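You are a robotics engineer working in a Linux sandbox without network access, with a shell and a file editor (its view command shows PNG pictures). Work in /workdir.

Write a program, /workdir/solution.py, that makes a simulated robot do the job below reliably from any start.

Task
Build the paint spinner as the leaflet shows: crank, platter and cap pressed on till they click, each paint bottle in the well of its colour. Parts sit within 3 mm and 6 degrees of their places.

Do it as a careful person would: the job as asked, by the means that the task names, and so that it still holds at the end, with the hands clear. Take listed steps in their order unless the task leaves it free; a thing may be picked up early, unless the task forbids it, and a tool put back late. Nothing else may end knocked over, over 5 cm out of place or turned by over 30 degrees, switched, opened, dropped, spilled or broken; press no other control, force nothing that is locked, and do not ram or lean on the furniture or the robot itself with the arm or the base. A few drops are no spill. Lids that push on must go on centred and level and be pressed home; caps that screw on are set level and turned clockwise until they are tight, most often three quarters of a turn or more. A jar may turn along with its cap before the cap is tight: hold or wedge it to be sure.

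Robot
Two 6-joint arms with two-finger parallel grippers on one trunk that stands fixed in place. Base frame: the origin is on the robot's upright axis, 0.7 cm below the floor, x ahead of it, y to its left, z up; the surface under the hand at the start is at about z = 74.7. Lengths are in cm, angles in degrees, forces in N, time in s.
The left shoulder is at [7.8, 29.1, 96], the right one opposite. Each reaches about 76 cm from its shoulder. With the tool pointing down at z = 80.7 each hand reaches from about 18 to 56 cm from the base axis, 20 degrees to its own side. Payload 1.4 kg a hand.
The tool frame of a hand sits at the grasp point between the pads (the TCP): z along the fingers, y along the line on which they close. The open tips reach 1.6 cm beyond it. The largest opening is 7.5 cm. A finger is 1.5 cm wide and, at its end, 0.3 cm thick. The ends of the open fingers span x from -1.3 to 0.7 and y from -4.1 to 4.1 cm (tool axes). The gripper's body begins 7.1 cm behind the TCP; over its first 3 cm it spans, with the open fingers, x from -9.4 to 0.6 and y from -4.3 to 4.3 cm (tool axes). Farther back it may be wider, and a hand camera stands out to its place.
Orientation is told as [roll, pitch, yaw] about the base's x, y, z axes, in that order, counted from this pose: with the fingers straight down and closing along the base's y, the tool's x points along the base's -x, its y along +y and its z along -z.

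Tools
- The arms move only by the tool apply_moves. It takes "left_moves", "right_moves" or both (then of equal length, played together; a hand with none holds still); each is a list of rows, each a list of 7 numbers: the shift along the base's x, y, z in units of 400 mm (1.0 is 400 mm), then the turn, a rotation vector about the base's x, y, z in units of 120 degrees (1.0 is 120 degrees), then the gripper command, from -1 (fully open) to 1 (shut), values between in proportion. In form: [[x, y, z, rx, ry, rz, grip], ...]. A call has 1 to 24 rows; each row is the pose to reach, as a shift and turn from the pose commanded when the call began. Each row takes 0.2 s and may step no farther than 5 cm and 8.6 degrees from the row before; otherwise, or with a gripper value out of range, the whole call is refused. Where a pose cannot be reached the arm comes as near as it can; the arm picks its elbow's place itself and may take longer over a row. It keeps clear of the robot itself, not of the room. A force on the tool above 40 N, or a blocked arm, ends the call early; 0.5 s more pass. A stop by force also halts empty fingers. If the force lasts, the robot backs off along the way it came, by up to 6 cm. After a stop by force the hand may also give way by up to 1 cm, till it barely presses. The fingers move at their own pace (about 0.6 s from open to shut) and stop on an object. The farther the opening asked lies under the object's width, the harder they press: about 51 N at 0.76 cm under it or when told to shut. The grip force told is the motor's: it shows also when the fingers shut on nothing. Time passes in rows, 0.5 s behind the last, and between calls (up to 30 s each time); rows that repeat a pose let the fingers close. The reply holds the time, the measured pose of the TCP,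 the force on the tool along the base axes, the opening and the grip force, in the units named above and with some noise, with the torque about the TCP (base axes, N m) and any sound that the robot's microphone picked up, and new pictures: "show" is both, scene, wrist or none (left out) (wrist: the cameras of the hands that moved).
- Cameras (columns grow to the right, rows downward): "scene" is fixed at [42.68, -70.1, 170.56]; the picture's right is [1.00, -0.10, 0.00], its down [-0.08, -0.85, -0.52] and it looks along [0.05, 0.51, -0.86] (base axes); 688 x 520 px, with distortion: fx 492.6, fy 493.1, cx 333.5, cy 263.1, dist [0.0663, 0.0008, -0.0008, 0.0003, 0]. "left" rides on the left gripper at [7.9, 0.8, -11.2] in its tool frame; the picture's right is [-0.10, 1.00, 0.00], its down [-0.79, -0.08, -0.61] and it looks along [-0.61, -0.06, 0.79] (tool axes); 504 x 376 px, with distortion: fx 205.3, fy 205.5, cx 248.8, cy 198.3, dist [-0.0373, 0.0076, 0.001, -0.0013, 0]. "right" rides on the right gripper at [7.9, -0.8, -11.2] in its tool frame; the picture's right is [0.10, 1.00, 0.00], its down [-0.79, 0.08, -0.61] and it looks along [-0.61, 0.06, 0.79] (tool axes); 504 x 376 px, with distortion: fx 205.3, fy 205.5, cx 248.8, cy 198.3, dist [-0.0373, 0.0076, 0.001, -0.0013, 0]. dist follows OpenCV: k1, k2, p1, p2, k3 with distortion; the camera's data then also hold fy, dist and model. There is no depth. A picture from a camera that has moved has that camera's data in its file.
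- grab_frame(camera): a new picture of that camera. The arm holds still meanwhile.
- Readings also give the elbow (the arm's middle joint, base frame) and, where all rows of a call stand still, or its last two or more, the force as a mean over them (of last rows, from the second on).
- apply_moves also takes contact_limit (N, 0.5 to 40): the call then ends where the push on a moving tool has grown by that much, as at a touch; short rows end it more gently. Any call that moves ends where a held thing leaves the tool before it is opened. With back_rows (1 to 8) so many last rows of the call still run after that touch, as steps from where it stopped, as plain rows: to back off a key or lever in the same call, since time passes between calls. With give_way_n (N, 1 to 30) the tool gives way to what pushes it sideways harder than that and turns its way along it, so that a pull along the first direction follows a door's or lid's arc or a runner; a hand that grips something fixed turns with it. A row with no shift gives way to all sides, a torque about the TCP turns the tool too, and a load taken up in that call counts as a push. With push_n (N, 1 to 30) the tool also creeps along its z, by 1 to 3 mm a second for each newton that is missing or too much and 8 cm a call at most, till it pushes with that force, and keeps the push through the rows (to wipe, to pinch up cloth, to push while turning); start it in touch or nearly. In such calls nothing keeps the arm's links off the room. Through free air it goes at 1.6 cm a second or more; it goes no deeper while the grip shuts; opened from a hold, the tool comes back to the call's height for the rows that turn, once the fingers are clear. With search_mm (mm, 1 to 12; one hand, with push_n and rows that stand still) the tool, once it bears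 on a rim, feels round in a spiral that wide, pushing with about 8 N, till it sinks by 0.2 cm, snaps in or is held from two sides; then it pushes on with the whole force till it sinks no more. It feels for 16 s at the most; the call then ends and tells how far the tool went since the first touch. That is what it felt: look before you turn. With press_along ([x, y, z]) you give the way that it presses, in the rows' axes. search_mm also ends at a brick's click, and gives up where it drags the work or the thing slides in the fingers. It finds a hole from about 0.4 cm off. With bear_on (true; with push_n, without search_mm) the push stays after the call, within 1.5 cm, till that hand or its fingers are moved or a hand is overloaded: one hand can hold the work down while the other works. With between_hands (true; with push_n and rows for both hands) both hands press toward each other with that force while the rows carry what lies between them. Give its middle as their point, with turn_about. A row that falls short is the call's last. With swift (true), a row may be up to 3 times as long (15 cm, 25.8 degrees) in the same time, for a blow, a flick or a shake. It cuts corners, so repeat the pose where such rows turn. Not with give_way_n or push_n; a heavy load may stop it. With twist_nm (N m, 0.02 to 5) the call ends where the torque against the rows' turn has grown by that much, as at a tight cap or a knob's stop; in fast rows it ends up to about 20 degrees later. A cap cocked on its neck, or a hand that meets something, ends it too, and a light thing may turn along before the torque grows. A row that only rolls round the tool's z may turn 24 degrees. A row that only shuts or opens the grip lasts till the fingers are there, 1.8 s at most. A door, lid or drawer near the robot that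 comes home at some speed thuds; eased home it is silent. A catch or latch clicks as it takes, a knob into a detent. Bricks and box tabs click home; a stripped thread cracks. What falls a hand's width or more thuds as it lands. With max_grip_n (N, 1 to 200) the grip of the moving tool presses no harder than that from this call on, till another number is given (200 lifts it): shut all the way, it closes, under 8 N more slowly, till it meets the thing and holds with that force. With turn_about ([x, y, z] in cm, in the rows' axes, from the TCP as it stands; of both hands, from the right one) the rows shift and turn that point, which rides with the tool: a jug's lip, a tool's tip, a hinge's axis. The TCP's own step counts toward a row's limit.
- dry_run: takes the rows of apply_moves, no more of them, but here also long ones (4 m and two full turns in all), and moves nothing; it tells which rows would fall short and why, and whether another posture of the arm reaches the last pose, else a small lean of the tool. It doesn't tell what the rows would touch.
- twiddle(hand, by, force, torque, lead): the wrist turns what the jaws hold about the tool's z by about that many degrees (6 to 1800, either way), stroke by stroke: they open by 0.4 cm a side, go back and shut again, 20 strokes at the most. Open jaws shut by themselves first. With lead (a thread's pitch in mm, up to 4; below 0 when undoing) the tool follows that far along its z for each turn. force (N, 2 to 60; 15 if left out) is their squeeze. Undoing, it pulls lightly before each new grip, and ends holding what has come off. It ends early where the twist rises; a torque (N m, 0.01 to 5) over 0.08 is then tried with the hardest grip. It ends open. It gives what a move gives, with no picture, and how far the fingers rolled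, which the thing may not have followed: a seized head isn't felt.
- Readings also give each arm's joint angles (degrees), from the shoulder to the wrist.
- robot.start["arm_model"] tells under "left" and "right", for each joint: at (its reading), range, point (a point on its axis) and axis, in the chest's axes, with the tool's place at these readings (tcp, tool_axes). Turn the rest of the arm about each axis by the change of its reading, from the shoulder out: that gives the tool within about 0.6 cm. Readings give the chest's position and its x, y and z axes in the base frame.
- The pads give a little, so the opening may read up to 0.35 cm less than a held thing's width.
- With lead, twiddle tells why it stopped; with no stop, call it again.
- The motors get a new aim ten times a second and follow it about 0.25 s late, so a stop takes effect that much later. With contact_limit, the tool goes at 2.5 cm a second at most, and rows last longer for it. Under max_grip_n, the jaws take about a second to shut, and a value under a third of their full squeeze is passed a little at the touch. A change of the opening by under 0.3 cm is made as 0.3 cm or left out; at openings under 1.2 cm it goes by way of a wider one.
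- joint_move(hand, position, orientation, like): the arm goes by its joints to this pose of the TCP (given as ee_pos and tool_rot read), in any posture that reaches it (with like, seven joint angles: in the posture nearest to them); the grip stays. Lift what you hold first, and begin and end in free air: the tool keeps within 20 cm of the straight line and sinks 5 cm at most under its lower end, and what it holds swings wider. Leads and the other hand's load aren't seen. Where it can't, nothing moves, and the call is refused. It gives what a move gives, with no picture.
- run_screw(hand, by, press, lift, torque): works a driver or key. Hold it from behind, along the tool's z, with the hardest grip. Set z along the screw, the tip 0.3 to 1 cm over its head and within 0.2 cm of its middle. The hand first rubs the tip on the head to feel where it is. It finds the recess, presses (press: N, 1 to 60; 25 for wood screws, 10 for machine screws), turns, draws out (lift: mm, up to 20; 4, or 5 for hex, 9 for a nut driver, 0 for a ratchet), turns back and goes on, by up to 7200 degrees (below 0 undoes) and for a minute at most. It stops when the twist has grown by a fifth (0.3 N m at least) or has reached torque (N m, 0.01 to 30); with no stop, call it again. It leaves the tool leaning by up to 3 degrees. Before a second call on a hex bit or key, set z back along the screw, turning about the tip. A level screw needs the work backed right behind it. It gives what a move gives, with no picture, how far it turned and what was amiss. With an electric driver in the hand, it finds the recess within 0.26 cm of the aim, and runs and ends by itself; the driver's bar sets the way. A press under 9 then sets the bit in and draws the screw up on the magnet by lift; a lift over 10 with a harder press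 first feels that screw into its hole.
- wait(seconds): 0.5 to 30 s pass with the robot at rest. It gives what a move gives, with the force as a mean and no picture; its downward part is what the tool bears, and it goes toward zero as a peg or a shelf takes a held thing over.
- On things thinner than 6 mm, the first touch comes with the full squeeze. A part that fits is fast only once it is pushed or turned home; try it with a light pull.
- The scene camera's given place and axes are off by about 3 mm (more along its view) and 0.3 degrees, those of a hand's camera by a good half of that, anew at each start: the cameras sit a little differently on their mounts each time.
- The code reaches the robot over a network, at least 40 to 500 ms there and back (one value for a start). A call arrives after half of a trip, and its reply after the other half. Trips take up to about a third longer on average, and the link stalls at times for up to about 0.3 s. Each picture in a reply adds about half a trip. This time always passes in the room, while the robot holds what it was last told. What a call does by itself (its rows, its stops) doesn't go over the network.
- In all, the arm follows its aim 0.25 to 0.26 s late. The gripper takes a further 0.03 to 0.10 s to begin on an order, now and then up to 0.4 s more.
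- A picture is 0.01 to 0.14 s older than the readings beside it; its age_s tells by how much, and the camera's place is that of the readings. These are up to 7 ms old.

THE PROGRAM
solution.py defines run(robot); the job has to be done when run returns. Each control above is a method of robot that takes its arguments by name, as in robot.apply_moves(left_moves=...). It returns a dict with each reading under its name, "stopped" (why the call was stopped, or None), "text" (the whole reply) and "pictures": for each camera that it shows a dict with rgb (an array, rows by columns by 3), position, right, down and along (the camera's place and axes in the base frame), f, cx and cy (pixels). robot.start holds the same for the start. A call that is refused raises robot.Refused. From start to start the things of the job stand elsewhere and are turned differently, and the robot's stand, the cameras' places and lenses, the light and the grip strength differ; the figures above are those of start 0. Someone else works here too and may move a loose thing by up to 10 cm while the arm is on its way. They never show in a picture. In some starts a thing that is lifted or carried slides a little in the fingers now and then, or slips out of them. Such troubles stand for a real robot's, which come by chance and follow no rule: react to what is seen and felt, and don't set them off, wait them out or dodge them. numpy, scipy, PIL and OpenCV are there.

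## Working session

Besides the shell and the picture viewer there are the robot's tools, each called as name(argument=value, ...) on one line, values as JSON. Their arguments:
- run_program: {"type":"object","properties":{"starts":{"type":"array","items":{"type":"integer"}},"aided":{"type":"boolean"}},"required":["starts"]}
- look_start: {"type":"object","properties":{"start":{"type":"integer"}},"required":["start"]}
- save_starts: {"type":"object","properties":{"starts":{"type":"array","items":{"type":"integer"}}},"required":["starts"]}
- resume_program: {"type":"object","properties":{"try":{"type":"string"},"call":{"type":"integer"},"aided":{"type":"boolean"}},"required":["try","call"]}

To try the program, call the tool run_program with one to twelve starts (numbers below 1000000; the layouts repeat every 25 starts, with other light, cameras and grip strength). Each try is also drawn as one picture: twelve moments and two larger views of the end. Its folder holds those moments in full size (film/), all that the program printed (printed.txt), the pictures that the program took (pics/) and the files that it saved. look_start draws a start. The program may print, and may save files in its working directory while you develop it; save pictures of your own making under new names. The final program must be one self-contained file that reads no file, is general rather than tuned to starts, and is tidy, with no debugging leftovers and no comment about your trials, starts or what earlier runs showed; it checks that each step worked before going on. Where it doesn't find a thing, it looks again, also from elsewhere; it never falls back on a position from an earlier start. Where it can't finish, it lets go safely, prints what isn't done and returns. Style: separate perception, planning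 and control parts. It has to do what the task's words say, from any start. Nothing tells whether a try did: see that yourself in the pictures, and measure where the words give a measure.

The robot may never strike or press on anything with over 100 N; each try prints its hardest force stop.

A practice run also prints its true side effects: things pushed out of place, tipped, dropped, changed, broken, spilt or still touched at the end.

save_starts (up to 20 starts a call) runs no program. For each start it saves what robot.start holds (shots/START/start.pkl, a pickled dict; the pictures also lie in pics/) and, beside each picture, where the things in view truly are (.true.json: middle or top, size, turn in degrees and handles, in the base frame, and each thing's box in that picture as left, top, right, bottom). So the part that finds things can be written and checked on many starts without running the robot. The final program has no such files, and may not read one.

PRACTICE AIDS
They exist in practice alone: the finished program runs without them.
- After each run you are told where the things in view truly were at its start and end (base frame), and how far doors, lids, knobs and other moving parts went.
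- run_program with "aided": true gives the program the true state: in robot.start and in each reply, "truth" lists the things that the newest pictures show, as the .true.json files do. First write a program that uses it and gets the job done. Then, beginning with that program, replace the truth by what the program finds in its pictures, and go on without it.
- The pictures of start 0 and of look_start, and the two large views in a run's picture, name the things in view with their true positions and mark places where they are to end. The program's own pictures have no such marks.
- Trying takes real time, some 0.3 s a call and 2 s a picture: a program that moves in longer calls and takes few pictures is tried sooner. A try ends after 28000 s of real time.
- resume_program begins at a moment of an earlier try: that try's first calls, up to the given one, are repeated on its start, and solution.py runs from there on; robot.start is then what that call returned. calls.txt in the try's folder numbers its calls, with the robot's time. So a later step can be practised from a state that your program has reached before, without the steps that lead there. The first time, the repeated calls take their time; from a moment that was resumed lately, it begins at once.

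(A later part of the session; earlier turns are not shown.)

View /workdir/view/v.png

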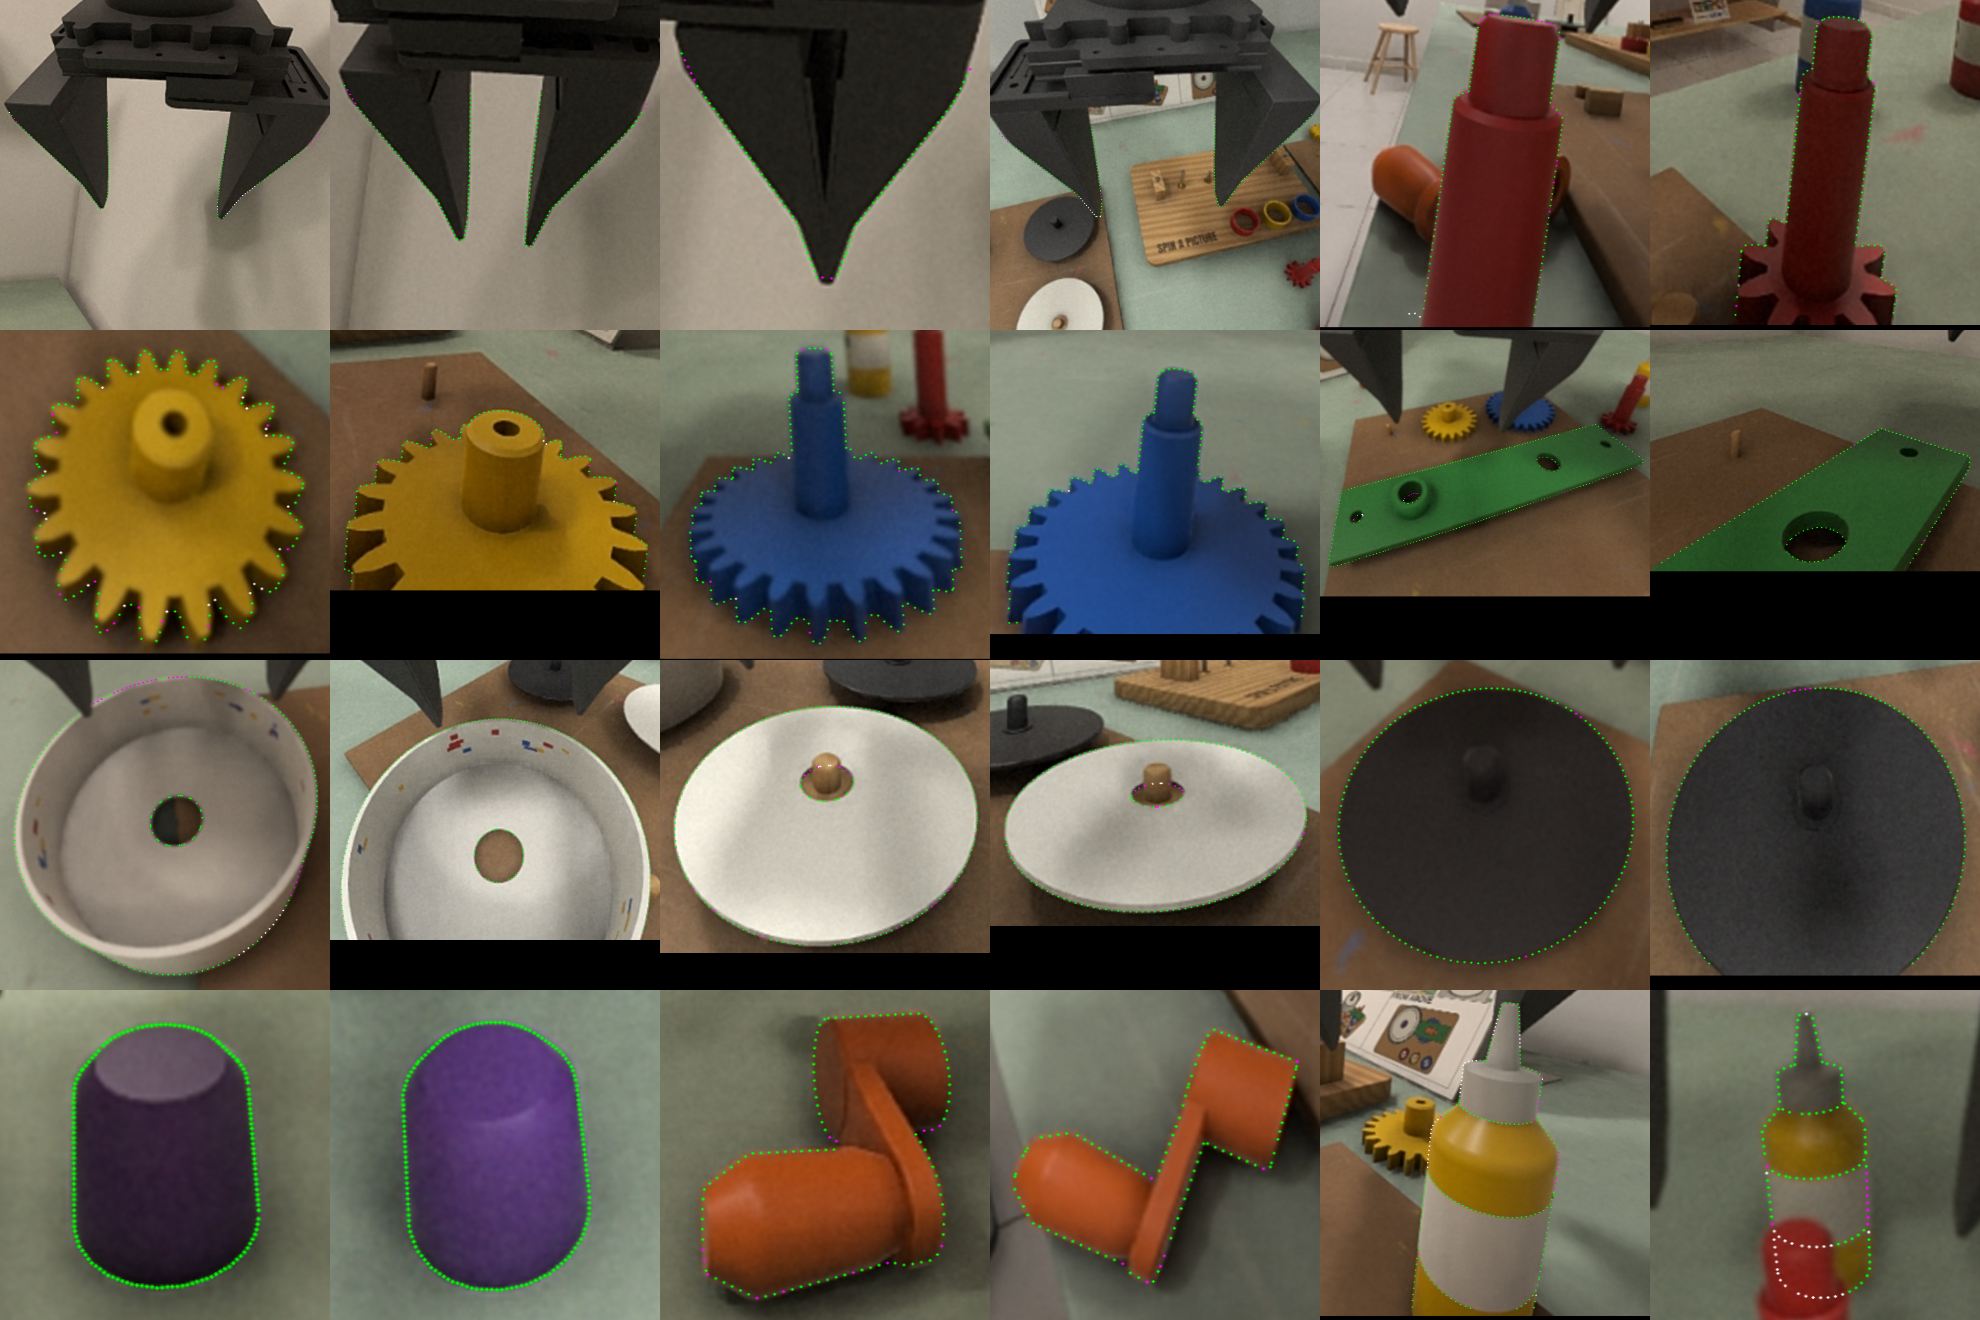

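```bash
cd /workdir && ls -la . src dev exp runs && cat src/a_geom.py
```

```text
.:
total 60
drwxr-xr-x 10 agent agent  4096 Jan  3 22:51 .
drwxr-xr-x 22 root  root   4096 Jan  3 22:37 ..
drwxr-xr-x  2 agent agent  4096 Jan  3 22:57 dev
drwxr-xr-x  2 agent agent  4096 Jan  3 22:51 exp
-rwxr-xr-x  1 agent agent    61 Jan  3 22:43 mk.sh
drwxr-xr-x  2 agent agent  4096 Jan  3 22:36 pics
drwxr-xr-x  9 agent agent  4096 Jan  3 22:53 runs
drwxr-xr-x 27 agent agent  4096 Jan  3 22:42 shots
-rw-r--r--  1 agent agent 11015 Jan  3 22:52 solution.py
drwxr-xr-x  2 agent agent  4096 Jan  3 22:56 src
drwxr-xr-x  3 agent agent  4096 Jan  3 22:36 start0
drwxr-xr-x  2 agent agent  4096 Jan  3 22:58 view

dev:
total 64
drwxr-xr-x  2 agent agent 4096 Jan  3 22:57 .
drwxr-xr-x 10 agent agent 4096 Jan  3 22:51 ..
-rw-r--r--  1 agent agent 3413 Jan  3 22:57 ba0.py
-rw-r--r--  1 agent agent 2654 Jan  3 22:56 ba1.py
-rw-r--r--  1 agent agent 2505 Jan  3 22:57 ba2.py
-rw-r--r--  1 agent agent 1725 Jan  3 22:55 col.py
-rw-r--r--  1 agent agent 1651 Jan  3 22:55 col2.py
-rw-r--r--  1 agent agent  917 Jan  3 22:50 crop.py
-rw-r--r--  1 agent agent 1347 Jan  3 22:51 crop2.py
-rw-r--r--  1 agent agent 1193 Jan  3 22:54 hv.py
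-rw-r--r--  1 agent agent 1353 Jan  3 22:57 kin.py
-rw-r--r--  1 agent agent 4819 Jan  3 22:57 models.py
-rw-r--r--  1 agent agent  509 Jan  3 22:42 sheet.py
-rw-r--r--  1 agent agent 1310 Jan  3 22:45 show.py
-rw-r--r--  1 agent agent  592 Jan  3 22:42 tr.py

exp:
total 28
drwxr-xr-x  2 agent agent 4096 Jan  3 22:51 .
drwxr-xr-x 10 agent agent 4096 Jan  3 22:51 ..
-rw-r--r--  1 agent agent 1264 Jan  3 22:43 e1.py
-rw-r--r--  1 agent agent 1498 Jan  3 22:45 e2.py
-rw-r--r--  1 agent agent 1769 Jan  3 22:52 e3.py
-rw-r--r--  1 agent agent 4362 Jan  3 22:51 lib0.py

runs:
total 36
drwxr-xr-x  9 agent agent 4096 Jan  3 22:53 .
drwxr-xr-x 10 agent agent 4096 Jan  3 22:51 ..
drwxr-xr-x  3 agent agent 4096 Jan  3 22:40 002_start1
drwxr-xr-x  4 agent agent 4096 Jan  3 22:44 004_start8
drwxr-xr-x  4 agent agent 4096 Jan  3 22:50 005_start14
drwxr-xr-x  4 agent agent 4096 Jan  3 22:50 005_start19
drwxr-xr-x  4 agent agent 4096 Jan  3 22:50 005_start8
drwxr-xr-x  4 agent agent 4096 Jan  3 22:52 006_start8
drwxr-xr-x  4 agent agent 4096 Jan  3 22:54 007_start8

src:
total 40
drwxr-xr-x  2 agent agent  4096 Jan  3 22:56 .
drwxr-xr-x 10 agent agent  4096 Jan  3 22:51 ..
-rw-r--r--  1 agent agent  4884 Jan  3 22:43 a_geom.py
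-rw-r--r--  1 agent agent  1032 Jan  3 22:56 b0_colour.py
-rw-r--r--  1 agent agent  6095 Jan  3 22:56 b_shape.py
-rw-r--r--  1 agent agent 12247 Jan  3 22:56 d_vision.py
"""Builds the paint spinner: gears, bridge, crank, guard, platter, card, cap, bottles."""
import math

import cv2
import numpy as np
from scipy.spatial.transform import Rotation

# =====================================================================
# Geometry (cm, degrees; a pose is a 4 x 4 matrix)
# =====================================================================

EX, EY, EZ = np.eye(3)
DOWN = np.diag([-1.0, 1.0, -1.0])
HANDS = ("left", "right")


def vec(*values):
    return np.array(values, float)


def norm(v):
    return float(np.linalg.norm(v))


def unit(v):
    v = np.asarray(v, float)
    return v / np.maximum(np.linalg.norm(v, axis=-1, keepdims=True), 1e-12)


def rot(rotvec):
    """Rotation matrix of a rotation vector in degrees."""
    return cv2.Rodrigues(np.radians(np.asarray(rotvec, float)))[0]


def rotvec_of(matrix):
    return Rotation.from_matrix(matrix[:3, :3]).as_rotvec(degrees=True)


def pose(rotation=None, position=None):
    out = np.eye(4)
    if rotation is not None:
        out[:3, :3] = rotation
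    if position is not None:
        out[:3, 3] = position
    return out


def inv(frame):
    return pose(frame[:3, :3].T, -frame[:3, :3].T @ frame[:3, 3])


def apply(frame, points):
    return np.asarray(points, float) @ frame[:3, :3].T + frame[:3, 3]


def shifted(frame, offset):
    return pose(frame[:3, :3], frame[:3, 3] + offset)


def turned(frame, rotvec, about):
    """The frame turned about a point, all in base axes."""
    r = rot(rotvec)
    return pose(r @ frame[:3, :3], r @ (frame[:3, 3] - about) + about)


def difference(a, b):
    """Shift and rotation vector, in base axes, that lead from pose a to pose b."""
    return b[:3, 3] - a[:3, 3], rotvec_of(b[:3, :3] @ a[:3, :3].T)


def blend(a, b, share):
    shift, turn = difference(a, b)
    return pose(rot(turn * share) @ a[:3, :3], a[:3, 3] + shift * share)


def angle_between(a, b):
    return math.degrees(math.atan2(norm(np.cross(a, b)), float(np.dot(a, b))))


def swing(a, b):
    """Shortest rotation vector that turns direction a into direction b."""
    return unit(np.cross(a, b)) * angle_between(a, b)


def heading(v):
    return math.degrees(math.atan2(v[1], v[0]))


def wrap(angle, period=360.0):
    return (angle + period / 2) % period - period / 2


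# =====================================================================
# Arm kinematics
# =====================================================================

ARM_ROOT = {"left": vec(6, 30, 96), "right": vec(6, -30, 96)}
SHOULDER_OFFSET, UPPER_ARM, WRIST_DROP = 2.0, 26.4, 7.4
FOREARM, FOREARM_BEND = math.hypot(24.5, 6.0), math.degrees(math.atan2(6.0, 24.5))
WRIST_IN_TOOL = vec(-4.4, 0, -16.63)
JOINT_LOW = vec(-140, -88, 2, -88, -88, -118)
JOINT_HIGH = vec(140, 118, 175, 88, 88, 118)


def arm_points(hand, q):
    """Elbow, end of the forearm and tool pose at the joint angles q."""
    plane = rot(EZ * q[0])

    def link(length, lean):
        return plane @ vec(math.sin(math.radians(lean)), 0, math.cos(math.radians(lean))) * length

    elbow = ARM_ROOT[hand] + link(SHOULDER_OFFSET, 90) + link(UPPER_ARM, q[1])
    forearm = elbow + link(FOREARM, q[1] + q[2] - FOREARM_BEND)
    lean = q[1] + q[2] + q[3]
    r = plane @ rot(EY * (lean - 180)) @ rot(EX * q[4]) @ rot(EZ * q[5]) @ DOWN
    return elbow, forearm, pose(r, forearm + link(WRIST_DROP, lean) - r @ WRIST_IN_TOOL)


def solve_joints(hand, tools):
    """Joint angles for tool poses (..., 4, 4), and the degrees left to the nearest limit."""
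    r = tools[..., :3, :3]
    wrist = tools[..., :3, 3] + r @ WRIST_IN_TOOL - ARM_ROOT[hand]
    turn = np.arctan2(wrist[..., 1], wrist[..., 0])
    m = r @ DOWN
    c, s = np.cos(turn)[..., None], np.sin(turn)[..., None]
    ahead, aside = c * m[..., 0, :] + s * m[..., 1, :], c * m[..., 1, :] - s * m[..., 0, :]
    lean = np.arctan2(ahead[..., 2], m[..., 2, 2]) + np.pi
    side = -np.arcsin(np.clip(aside[..., 2], -1, 1))
    roll = np.arctan2(aside[..., 0], aside[..., 1])
    out = np.hypot(wrist[..., 0], wrist[..., 1]) - SHOULDER_OFFSET - WRIST_DROP * np.sin(lean)
    up = wrist[..., 2] - WRIST_DROP * np.cos(lean)
    cosine = (out ** 2 + up ** 2 - UPPER_ARM ** 2 - FOREARM ** 2) / (2 * UPPER_ARM * FOREARM)
    bend = np.arccos(np.clip(cosine, -1, 1))
    shoulder = np.arctan2(out, up) - np.arctan2(FOREARM * np.sin(bend), UPPER_ARM + FOREARM * np.cos(bend))
    elbow = bend + math.radians(FOREARM_BEND)
    q = np.degrees(np.stack([turn, shoulder, elbow, lean - shoulder - elbow, side, roll], -1))
    stretch = np.where(cosine < 1, np.degrees(bend) / 2, (1 - cosine) * 100)
    return q, np.minimum(np.minimum(q - JOINT_LOW, JOINT_HIGH - q).min(-1), stretch)


def tool_rotation(yaw, lean, roll=0.0):
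    """Fingers down, leaning ahead by lean, that lean pointing along the heading yaw."""
    return rot(EZ * yaw) @ rot(EX * roll) @ rot(-EY * lean) @ DOWN
```

```bash
cd /workdir && cat src/b0_colour.py src/b_shape.py src/d_vision.py
```

```text
# =====================================================================
# Colours
# =====================================================================

# Hue families as strokes (from, to, width) in (log red/green, log blue/green), table top = (0, 0).
HUES = {
    "table": ((-0.02, 0.01), (0.015, -0.04), 0.03),
    "grey": ((0.085, 0.09), (0.125, 0.01), 0.03),
    "wood": ((0.26, -0.14), (0.39, -0.42), 0.045),
    "red": ((0.65, 0.05), (1.5, -0.15), 0.09),
    "orange": ((0.6, -0.28), (0.85, -0.9), 0.055),
    "yellow": ((0.25, -0.6), (0.33, -2.2), 0.06),
    "green": ((-0.22, -0.18), (-0.9, -0.7), 0.06),
    "blue": ((-0.12, 0.42), (-1.1, 0.95), 0.09),
    "purple": ((0.24, 0.32), (0.55, 0.9), 0.06),
}
HUE_OF = {"white": "grey", "black": "grey", "steel": "grey", "brass": "yellow"}
COLOURS = ("table", "wood", "red", "orange", "yellow", "green", "blue", "purple", "white", "black", "steel", "brass")
COLOUR_INDEX = {name: k for k, name in enumerate(COLOURS)}
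ROUGH_TABLE_Z = 74.7
GREY_DISCOUNT = 0.6
EDGE_BIAS = 0.1


# =====================================================================
# Shapes: every thing is a few solids, each lofted through a closed loop of rings
# =====================================================================

def circle(count):
    a = np.arange(count) * 2 * np.pi / count
    return np.stack([np.cos(a), np.sin(a)], 1) * (1 + 3.3 / count ** 2)


def ring(outline, z):
    return np.column_stack([outline, np.full(len(outline), float(z))])


def lathe(profile, at=(0, 0), count=24):
    """Solid of revolution; the profile (radius, height) runs bottom, outside, top, inside."""
    return np.array([ring(circle(count) * radius + at, z) for radius, z in profile])


def rod(radius, low, high, at=(0, 0), bevel=0.0, count=24):
    top = [(radius, high - bevel), (radius - bevel, high)] if bevel else [(radius, high)]
    return lathe([(0, low), (radius, low)] + top + [(0, high)], at, count)


def prism(outline, low, high):
    middle = np.zeros_like(outline) + outline.mean(0)
    return np.array([ring(middle, low), ring(outline, low), ring(outline, high), ring(middle, high)])


def oblong(half_x, half_y, at=(0, 0), corner=0.0):
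    points = []
    for k, (sx, sy) in enumerate(((1, 1), (-1, 1), (-1, -1), (1, -1))):
        for a in np.radians(np.linspace(0, 90, 4 if corner else 1) + 90 * k):
            points.append((sx * (half_x - corner) + corner * np.cos(a), sy * (half_y - corner) + corner * np.sin(a)))
    return np.array(points) + at


def toothed(count, flank):
    """Gear outline with a tooth on +x; flank lists (radius, half width) from root to tip."""
    side = [(radius, math.asin(half / radius)) for radius, half in flank]
    tooth = [(radius, -a) for radius, a in side] + side[::-1]
    return np.array([(radius * math.cos(a + 2 * np.pi * k / count), radius * math.sin(a + 2 * np.pi * k / count))
                     for k in range(count) for radius, a in tooth])


def holed_plate(x0, x1, half_y, high, hole_x, radius):
    corners = np.array([(x1, -half_y), (x1, half_y), (x0, half_y), (x0, -half_y)])
    outer = np.concatenate([np.linspace(corners[k], corners[(k + 1) % 4], 5, endpoint=False) for k in range(4)])
    inner = circle(20) @ rot(EZ * 45)[:2, :2] * radius + (hole_x, 0)
    return np.array([ring(inner, 0), ring(outer, 0), ring(outer, high), ring(inner, high)])


class Shape:
    """Quad mesh made of (colour, solid) pairs."""

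    def __init__(self, *solids):
        points, quads, edges, colours, self.spans = [], [], [], [], []
        first = 0
        for colour, rings in solids:
            here = first + np.arange(rings.shape[0] * rings.shape[1]).reshape(rings.shape[:2])
            round_, up = np.roll(here, -1, 1), np.roll(here, -1, 0)
            points.append(rings.reshape(-1, 3))
            quads.append(np.stack([here, round_, np.roll(up, -1, 1), up], -1).reshape(-1, 4))
            edges.append(np.stack([here, round_, here, np.roll(here, 1, 0)], -1).reshape(-1, 4))
            edges.append(np.stack([up, here, here, np.roll(here, 1, 1)], -1).reshape(-1, 4))
            colours.append(np.full(here.size, COLOUR_INDEX[colour]))
            self.spans.append((first, first + here.size))
            first += here.size
        self.points, self.quads = np.concatenate(points), np.concatenate(quads)
        self.edges, self.colours = np.concatenate(edges), np.concatenate(colours)
        self.middle = (self.points.min(0) + self.points.max(0)) / 2
        self.radius = float(np.linalg.norm(self.points - self.middle, axis=1).max())


class Posed:
    """A shape as it stands before a camera: casts rays and gives its outline."""

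    def __init__(self, shape, in_camera):
        self.shape = shape
        self.points = apply(in_camera, shape.points)
        corners = self.points[shape.quads]
        normals = np.cross(corners[:, 2] - corners[:, 0], corners[:, 3] - corners[:, 1])
        offsets = np.einsum("ij,ij->i", normals, corners.mean(1))
        self.front, self.back = offsets < -1e-9, offsets > 1e-9
        self.faces = np.flatnonzero(self.front)
        corners = corners[self.faces]
        self.fences = np.cross(corners, np.roll(corners, -1, 1)).transpose(1, 2, 0).astype(np.float32)
        self.planes = (normals[self.faces] / offsets[self.faces, None]).T.astype(np.float32)
        self.cones = []
        for a, b in shape.spans:
            rays = unit(self.points[a:b])
            axis = unit(rays.min(0) + rays.max(0))
            least = float((rays @ axis).min())
            self.cones.append((axis, least if least > 0 else -1.0, *np.searchsorted(self.faces, (a, b))))

    def cast(self, rays):
        """Nearness (1 / distance, 0 for a miss) and colour of the first face on each unit ray."""
        nearness, colour = np.zeros(len(rays)), np.full(len(rays), -1)
        for axis, least, a, b in self.cones:
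            chosen = np.flatnonzero(rays @ axis >= least)
            if a == b or not len(chosen):
                continue
            part = rays[chosen].astype(np.float32)
            inside = (part @ self.fences[:, :, a:b]).max(0) <= 1e-6
            near = np.where(inside, part @ self.planes[:, a:b], 0).max(1)
            wins = near > nearness[chosen]
            nearness[chosen[wins]] = near[wins]
            colour[chosen[wins]] = self.shape.colours[self.faces[a]]
        return nearness, colour

    def outline_edges(self):
        """Vertex pairs of the edges between front and back faces, wound like the front face."""
        e = self.shape.edges
        return np.concatenate([e[self.front[e[:, 2]] & self.back[e[:, 3]]][:, :2],
                               e[self.back[e[:, 2]] & self.front[e[:, 3]]][:, 1::-1]])


def cast_all(bodies, rays):
    """Nearness, colour and index of the first of several posed shapes on each ray."""
    nearness, colour, owner = np.zeros(len(rays)), np.full(len(rays), -1), np.full(len(rays), -1)
    for k, body in enumerate(bodies):
        near, hue = body.cast(rays)
        wins = near > nearness
        nearness[wins], colour[wins], owner[wins] = near[wins], hue[wins], k
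    return nearness, colour, owner


# =====================================================================
# Perception: pictures, colours and outline fitting
# =====================================================================

CHROMA_STEP, CHROMA_LOW, CHROMA_CELLS = 0.01, -2.2, 400


def chroma_table():
    """Chance of every hue family over a grid of (log red/green, log blue/green)."""
    axis = CHROMA_LOW + CHROMA_STEP * np.arange(CHROMA_CELLS)
    grid = np.stack(np.meshgrid(axis, axis, indexing="ij"), -1).reshape(-1, 2)
    weights = {}
    for name, (a, b, width) in HUES.items():
        along = np.subtract(b, a)
        share = np.clip((grid - a) @ along / (along @ along), 0, 1)
        off = np.linalg.norm(grid - a - share[:, None] * along, axis=1) / width
        weights[name] = (1 + off ** 2 / 4) ** -3.5
    total = sum(weights.values())
    return {name: (weight / total).astype(np.float32) for name, weight in weights.items()}


CHROMA = chroma_table()


def sample(image, pixels):
    return cv2.remap(image, pixels.astype(np.float32), None, cv2.INTER_LINEAR, borderMode=cv2.BORDER_REPLICATE)


class Picture:
    """One camera picture, colour balanced on the table top."""

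    def __init__(self, data, tints):
        self.rgb = np.asarray(data["rgb"], np.float32)
        self.size = vec(self.rgb.shape[1], self.rgb.shape[0])
        self.focal = vec(data["f"], data.get("fy", data["f"]))
        self.centre = vec(data["cx"], data["cy"])
        self.lens = np.asarray(data.get("dist", np.zeros(5)), float)
        axes = Rotation.from_matrix(np.array([data["right"], data["down"], data["along"]]).T).as_matrix()
        self.told = pose(axes, data["position"])
        self.camera = self.told
        self.hand, self.blinds = None, []
        smooth = cv2.GaussianBlur(self.rgb, (0, 0), 0.6)
        level = np.log(smooth / self._table_colour(smooth, tints) + 0.06)
        cells = np.clip(((level[..., ::2] - level[..., 1:2]) - CHROMA_LOW) / CHROMA_STEP + 0.5, 0, CHROMA_CELLS - 1)
        self._cells = cells.astype(np.int32) @ np.int32([CHROMA_CELLS, 1])
        self.brightness = level[..., 1]
        self._chances = {}

    def _table_colour(self, smooth, tints):
        """The table's colour; tints collects this camera's colour cast from picture to picture."""
        rows, columns = np.mgrid[2:smooth.shape[0]:5, 2:smooth.shape[1]:5].reshape(2, -1)
        rays = self.rays(np.stack([columns, rows], 1)) @ self.told[:3, :3].T
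        eye = self.told[:3, 3]
        spots = eye + rays * ((ROUGH_TABLE_Z - eye[2]) / np.minimum(rays[:, 2], -1e-3))[:, None]
        pixels = smooth[rows, columns][(abs(spots[:, 0] - 60) < 40) & (abs(spots[:, 1]) < 80)] + 1
        tint = np.log(pixels[:, ::2] / pixels[:, 1:2])
        greenish = (tint.mean(1) < -0.04) & (tint.mean(1) > -0.25) & (tint[:, 0] < 0.06) & (pixels[:, 1] > 60)
        guess = np.median(tints if tints else tint[greenish] if greenish.any() else [(-0.05, -0.15)], axis=0)
        for _ in range(4):
            close = (np.linalg.norm(tint - guess, axis=1) < 0.04) & (pixels[:, 1] > 60)
            if close.sum() < 60:
                break
            guess = np.median(tint[close], axis=0)
        if close.sum() > 400 and len(tints) < 9:
            tints.append(guess)
        guess = np.median(tints, axis=0) if tints else guess
        level = np.median(pixels[close, 1]) if close.sum() >= 30 else np.percentile(smooth[..., 1], 75)
        return (level * np.exp([guess[0], 0, guess[1]])).astype(np.float32)

    def chance(self, colour):
        """Per pixel, how likely it shows this colour."""
        if colour not in self._chances:
            found = CHROMA[HUE_OF.get(colour, colour)][self._cells]
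            if colour == "white":
                found = found * np.clip((self.brightness + 0.85) / 0.45, 0, 1)
            elif colour == "black":
                found = found + CHROMA["table"][self._cells] * np.clip((-0.9 - self.brightness) / 0.4, 0, 1)
                found = found * np.clip((0.05 - self.brightness) / 0.5, 0, 1)
            self._chances[colour] = found.astype(np.float32)
        return self._chances[colour]

    def project(self, points):
        """Pixels of points given in the camera's frame."""
        x, y = np.moveaxis(np.clip(points[..., :2] / np.maximum(points[..., 2:], 1e-3), -2, 2), -1, 0)
        k1, k2, p1, p2, k3 = self.lens
        r2 = x * x + y * y
        gain = 1 + r2 * (k1 + r2 * (k2 + r2 * k3))
        bent = np.stack([x * gain + 2 * p1 * x * y + p2 * (r2 + 2 * x * x),
                         y * gain + 2 * p2 * x * y + p1 * (r2 + 2 * y * y)], -1)
        return bent * self.focal + self.centre

    def rays(self, pixels):
        flat = ((np.asarray(pixels, float) - self.centre) / self.focal).reshape(-1, 1, 2)
        flat = cv2.undistortPoints(flat, np.eye(3), self.lens)[:, 0]
        return unit(np.column_stack([flat, np.ones(len(flat))]))

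    def within(self, pixels, margin):
        return np.all((pixels >= margin) & (pixels <= self.size - 1 - margin), axis=-1)


class View:
    """A picture, its camera's pose in some frame, and the other things that it shows."""

    def __init__(self, picture, camera, others=()):
        self.picture, self.camera, self.into = picture, camera, inv(camera)
        self.others = picture.blinds + [Posed(shape, self.into @ place) for shape, place in others]

    def outline(self, shape, place, spacing=2.5):
        """Visible outline samples: points in the shape's frame, outward pixel normals, colours."""
        picture, body = self.picture, Posed(shape, self.into @ place)
        edges = body.outline_edges()
        edges = edges[(body.points[edges, 2] > 0.5).any(1)]
        ends = body.points[edges]
        lengths = np.linalg.norm(unit(ends[:, 1]) - unit(ends[:, 0]), axis=1) * picture.focal[0]
        marks = np.concatenate([[0], np.cumsum(lengths)])
        spacing = min(spacing, max(marks[-1] / 150, 0.7))
        along = np.arange(spacing / 2, marks[-1], spacing)
        which = np.searchsorted(marks, along, side="right") - 1
        share = (along - marks[which]) / lengths[which]
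        far = np.linalg.norm(ends[which], axis=2)
        share = (share * far[:, 0] / (share * far[:, 0] + (1 - share) * far[:, 1]))[:, None]
        points = ends[which, 0] * (1 - share) + ends[which, 1] * share
        pixels = picture.project(points)
        ahead = unit(picture.project(points + 0.01 * unit(ends[which, 1] - ends[which, 0])) - pixels)
        normals = np.stack([-ahead[:, 1], ahead[:, 0]], 1)
        keep = np.flatnonzero(picture.within(pixels, 4) & (points[:, 2] > 1))
        if not len(keep):
            return np.zeros((0, 3)), np.zeros((0, 2)), np.zeros(0, int)
        points, pixels, normals = points[keep], pixels[keep], normals[keep]
        colours = shape.colours[edges[which[keep], 0]]
        outward = picture.rays(pixels + normals) - picture.rays(pixels)
        rays = np.concatenate([unit(unit(points) + outward * step) for step in (0.05, 2.2, -1.8)])
        nearness, hue, owner = (a.reshape(3, -1) for a in cast_all([body] + self.others, rays))
        hidden = nearness * (np.linalg.norm(points, axis=1) - vec(0.06, 1.0, 1.0)[:, None]) > 1
        good = ~hidden[0] & (hue[0] != colours) & (hue[1] != colours) & (hue[2] == colours) & (owner[2] == 0)
        good &= ~(hidden[1] & (owner[1] > 0))
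        self.trace = edges[which[keep]][good], share[keep][good]
        return apply(inv(self.into @ place), points[good]), normals[good], colours[good]

    def find_edges(self, pixels, normals, colours, reach):
        """Per sample, the offset along its normal at which its colour ends, and how clearly."""
        steps = np.arange(-2 * reach - 8, 2 * reach + 9) * 0.5
        line = pixels[:, None] + steps[None, :, None] * normals[:, None]
        aside = normals[:, None, ::-1] * (0.7, -0.7)
        inside = np.zeros(line.shape[:2], np.float32)
        for colour in np.unique(colours):
            rows, chance = colours == colour, self.picture.chance(COLOURS[colour])
            inside[rows] = (sample(chance, line[rows] + aside[rows]) + sample(chance, line[rows] - aside[rows])) / 2
        rgb = (sample(self.picture.rgb, line + aside) + sample(self.picture.rgb, line - aside)) / 2
        kernel = np.float32([[0.5, 1, 1, 1, 0.8, 0.4, 0, -0.4, -0.8, -1, -1, -1, -0.5]]) / 4.7
        drop = cv2.filter2D(inside, -1, kernel, borderType=cv2.BORDER_REPLICATE)
        best = np.argmax(np.where(abs(steps) <= reach, drop * (1 - 0.35 * (steps / reach) ** 2), -1), axis=1)
        rows = np.arange(len(best))
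        slope = cv2.filter2D(rgb, -1, np.float32([[1, 2, 0, -2, -1]]) / 4, borderType=cv2.BORDER_REPLICATE)
        change = rgb[rows, best - 4] - rgb[rows, best + 4]
        change = unit(change - GREY_DISCOUNT * change.mean(1, keepdims=True))
        strength = np.einsum("nsc,nc->ns", slope, change)
        near = abs(np.arange(len(steps)) - best[:, None])
        peak = np.argmax(np.where(near <= 4, strength * (1 - 0.02 * near ** 2), -1e3), axis=1)
        a, b, c = (strength[rows, peak + k] for k in (-1, 0, 1))
        offset = steps[peak] + np.clip(0.25 * (a - c) / np.minimum(a - 2 * b + c, -1e-3), -0.5, 0.5)
        clarity = np.clip((drop[rows, best] - 0.2) / 0.3, 0, 1) * np.clip(b / 3, 0, 1)
        return offset, clarity * self.picture.within(pixels + offset[:, None] * normals, 2)


class Fit:
    """A fitted pose, its covariance, and the share of the outline that the picture confirms."""

    def __init__(self, place, covariance, support, count):
        self.place, self.covariance, self.support, self.count = place, covariance, support, count

    def good(self, support=0.6, count=25):
        return self.support >= support and self.count >= count


def nudge(step):
    return pose(rot(step[3:6]), step[:3])


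def fit_outline(views, shape, expected, pivot, sigmas, reaches=(10, 5, 3, 2), start=None):
    """Moves a shape till its outline lies on the pictures' edges.

    It may stray from the expected pose by sigmas: three shifts and three turns in the pivot's frame.
    """
    stiffness = 1 / np.append(sigmas, EDGE_BIAS) ** 2
    local = inv(pivot) @ expected
    begin = np.eye(4) if start is None else inv(pivot) @ start @ inv(local)
    state = np.concatenate([begin[:3, 3], rotvec_of(begin), [0]])
    normal, support, count = np.diag(stiffness), 0.0, 0
    for reach in reaches:
        place, matches = pivot @ nudge(state) @ local, []
        for view in views:
            points, normals, colours = view.outline(shape, place)
            if len(points):
                pixels = view.picture.project(apply(view.into @ place, points))
                offset, clarity = view.find_edges(pixels, normals, colours, reach)
                matches.append((view, apply(local, points), normals, pixels + offset[:, None] * normals, clarity))
        count = sum(len(match[1]) for match in matches)
        if count < 6:
            return Fit(place, np.linalg.inv(normal)[:6, :6], 0.0, count)
        noise = 0.3 ** 2 * max(1.0, count / 40)
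        for scale in np.geomspace(reach * 0.6, max(reach * 0.15, 0.4), 4):
            normal, pull, confirmed = np.diag(stiffness), -stiffness * state, 0
            for view, points, normals, targets, clarity in matches:
                frame, arms = view.into @ pivot, points @ rot(state[3:6]).T
                seen = apply(frame, arms + state[:3])
                miss = np.einsum("ij,ij->i", targets - view.picture.project(seen), normals) - state[6]
                slope = normals * view.picture.focal / seen[:, 2:]
                slope = np.column_stack([slope, -(slope * seen[:, :2]).sum(1) / seen[:, 2]]) @ frame[:3, :3]
                jacobian = np.column_stack([slope, np.radians(np.cross(arms, slope)), np.ones(len(miss))])
                weight = clarity / (1 + (miss / scale) ** 2 / 2) ** 2 / noise
                normal = normal + jacobian.T @ (jacobian * weight[:, None])
                pull = pull + jacobian.T @ (weight * miss)
                confirmed += np.sum((clarity > 0.3) & (abs(miss) < 1.0))
            state = state + np.linalg.solve(normal, pull)
            support = confirmed / count
    return Fit(pivot @ nudge(state) @ local, np.linalg.inv(normal)[:6, :6], float(support), count)
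```

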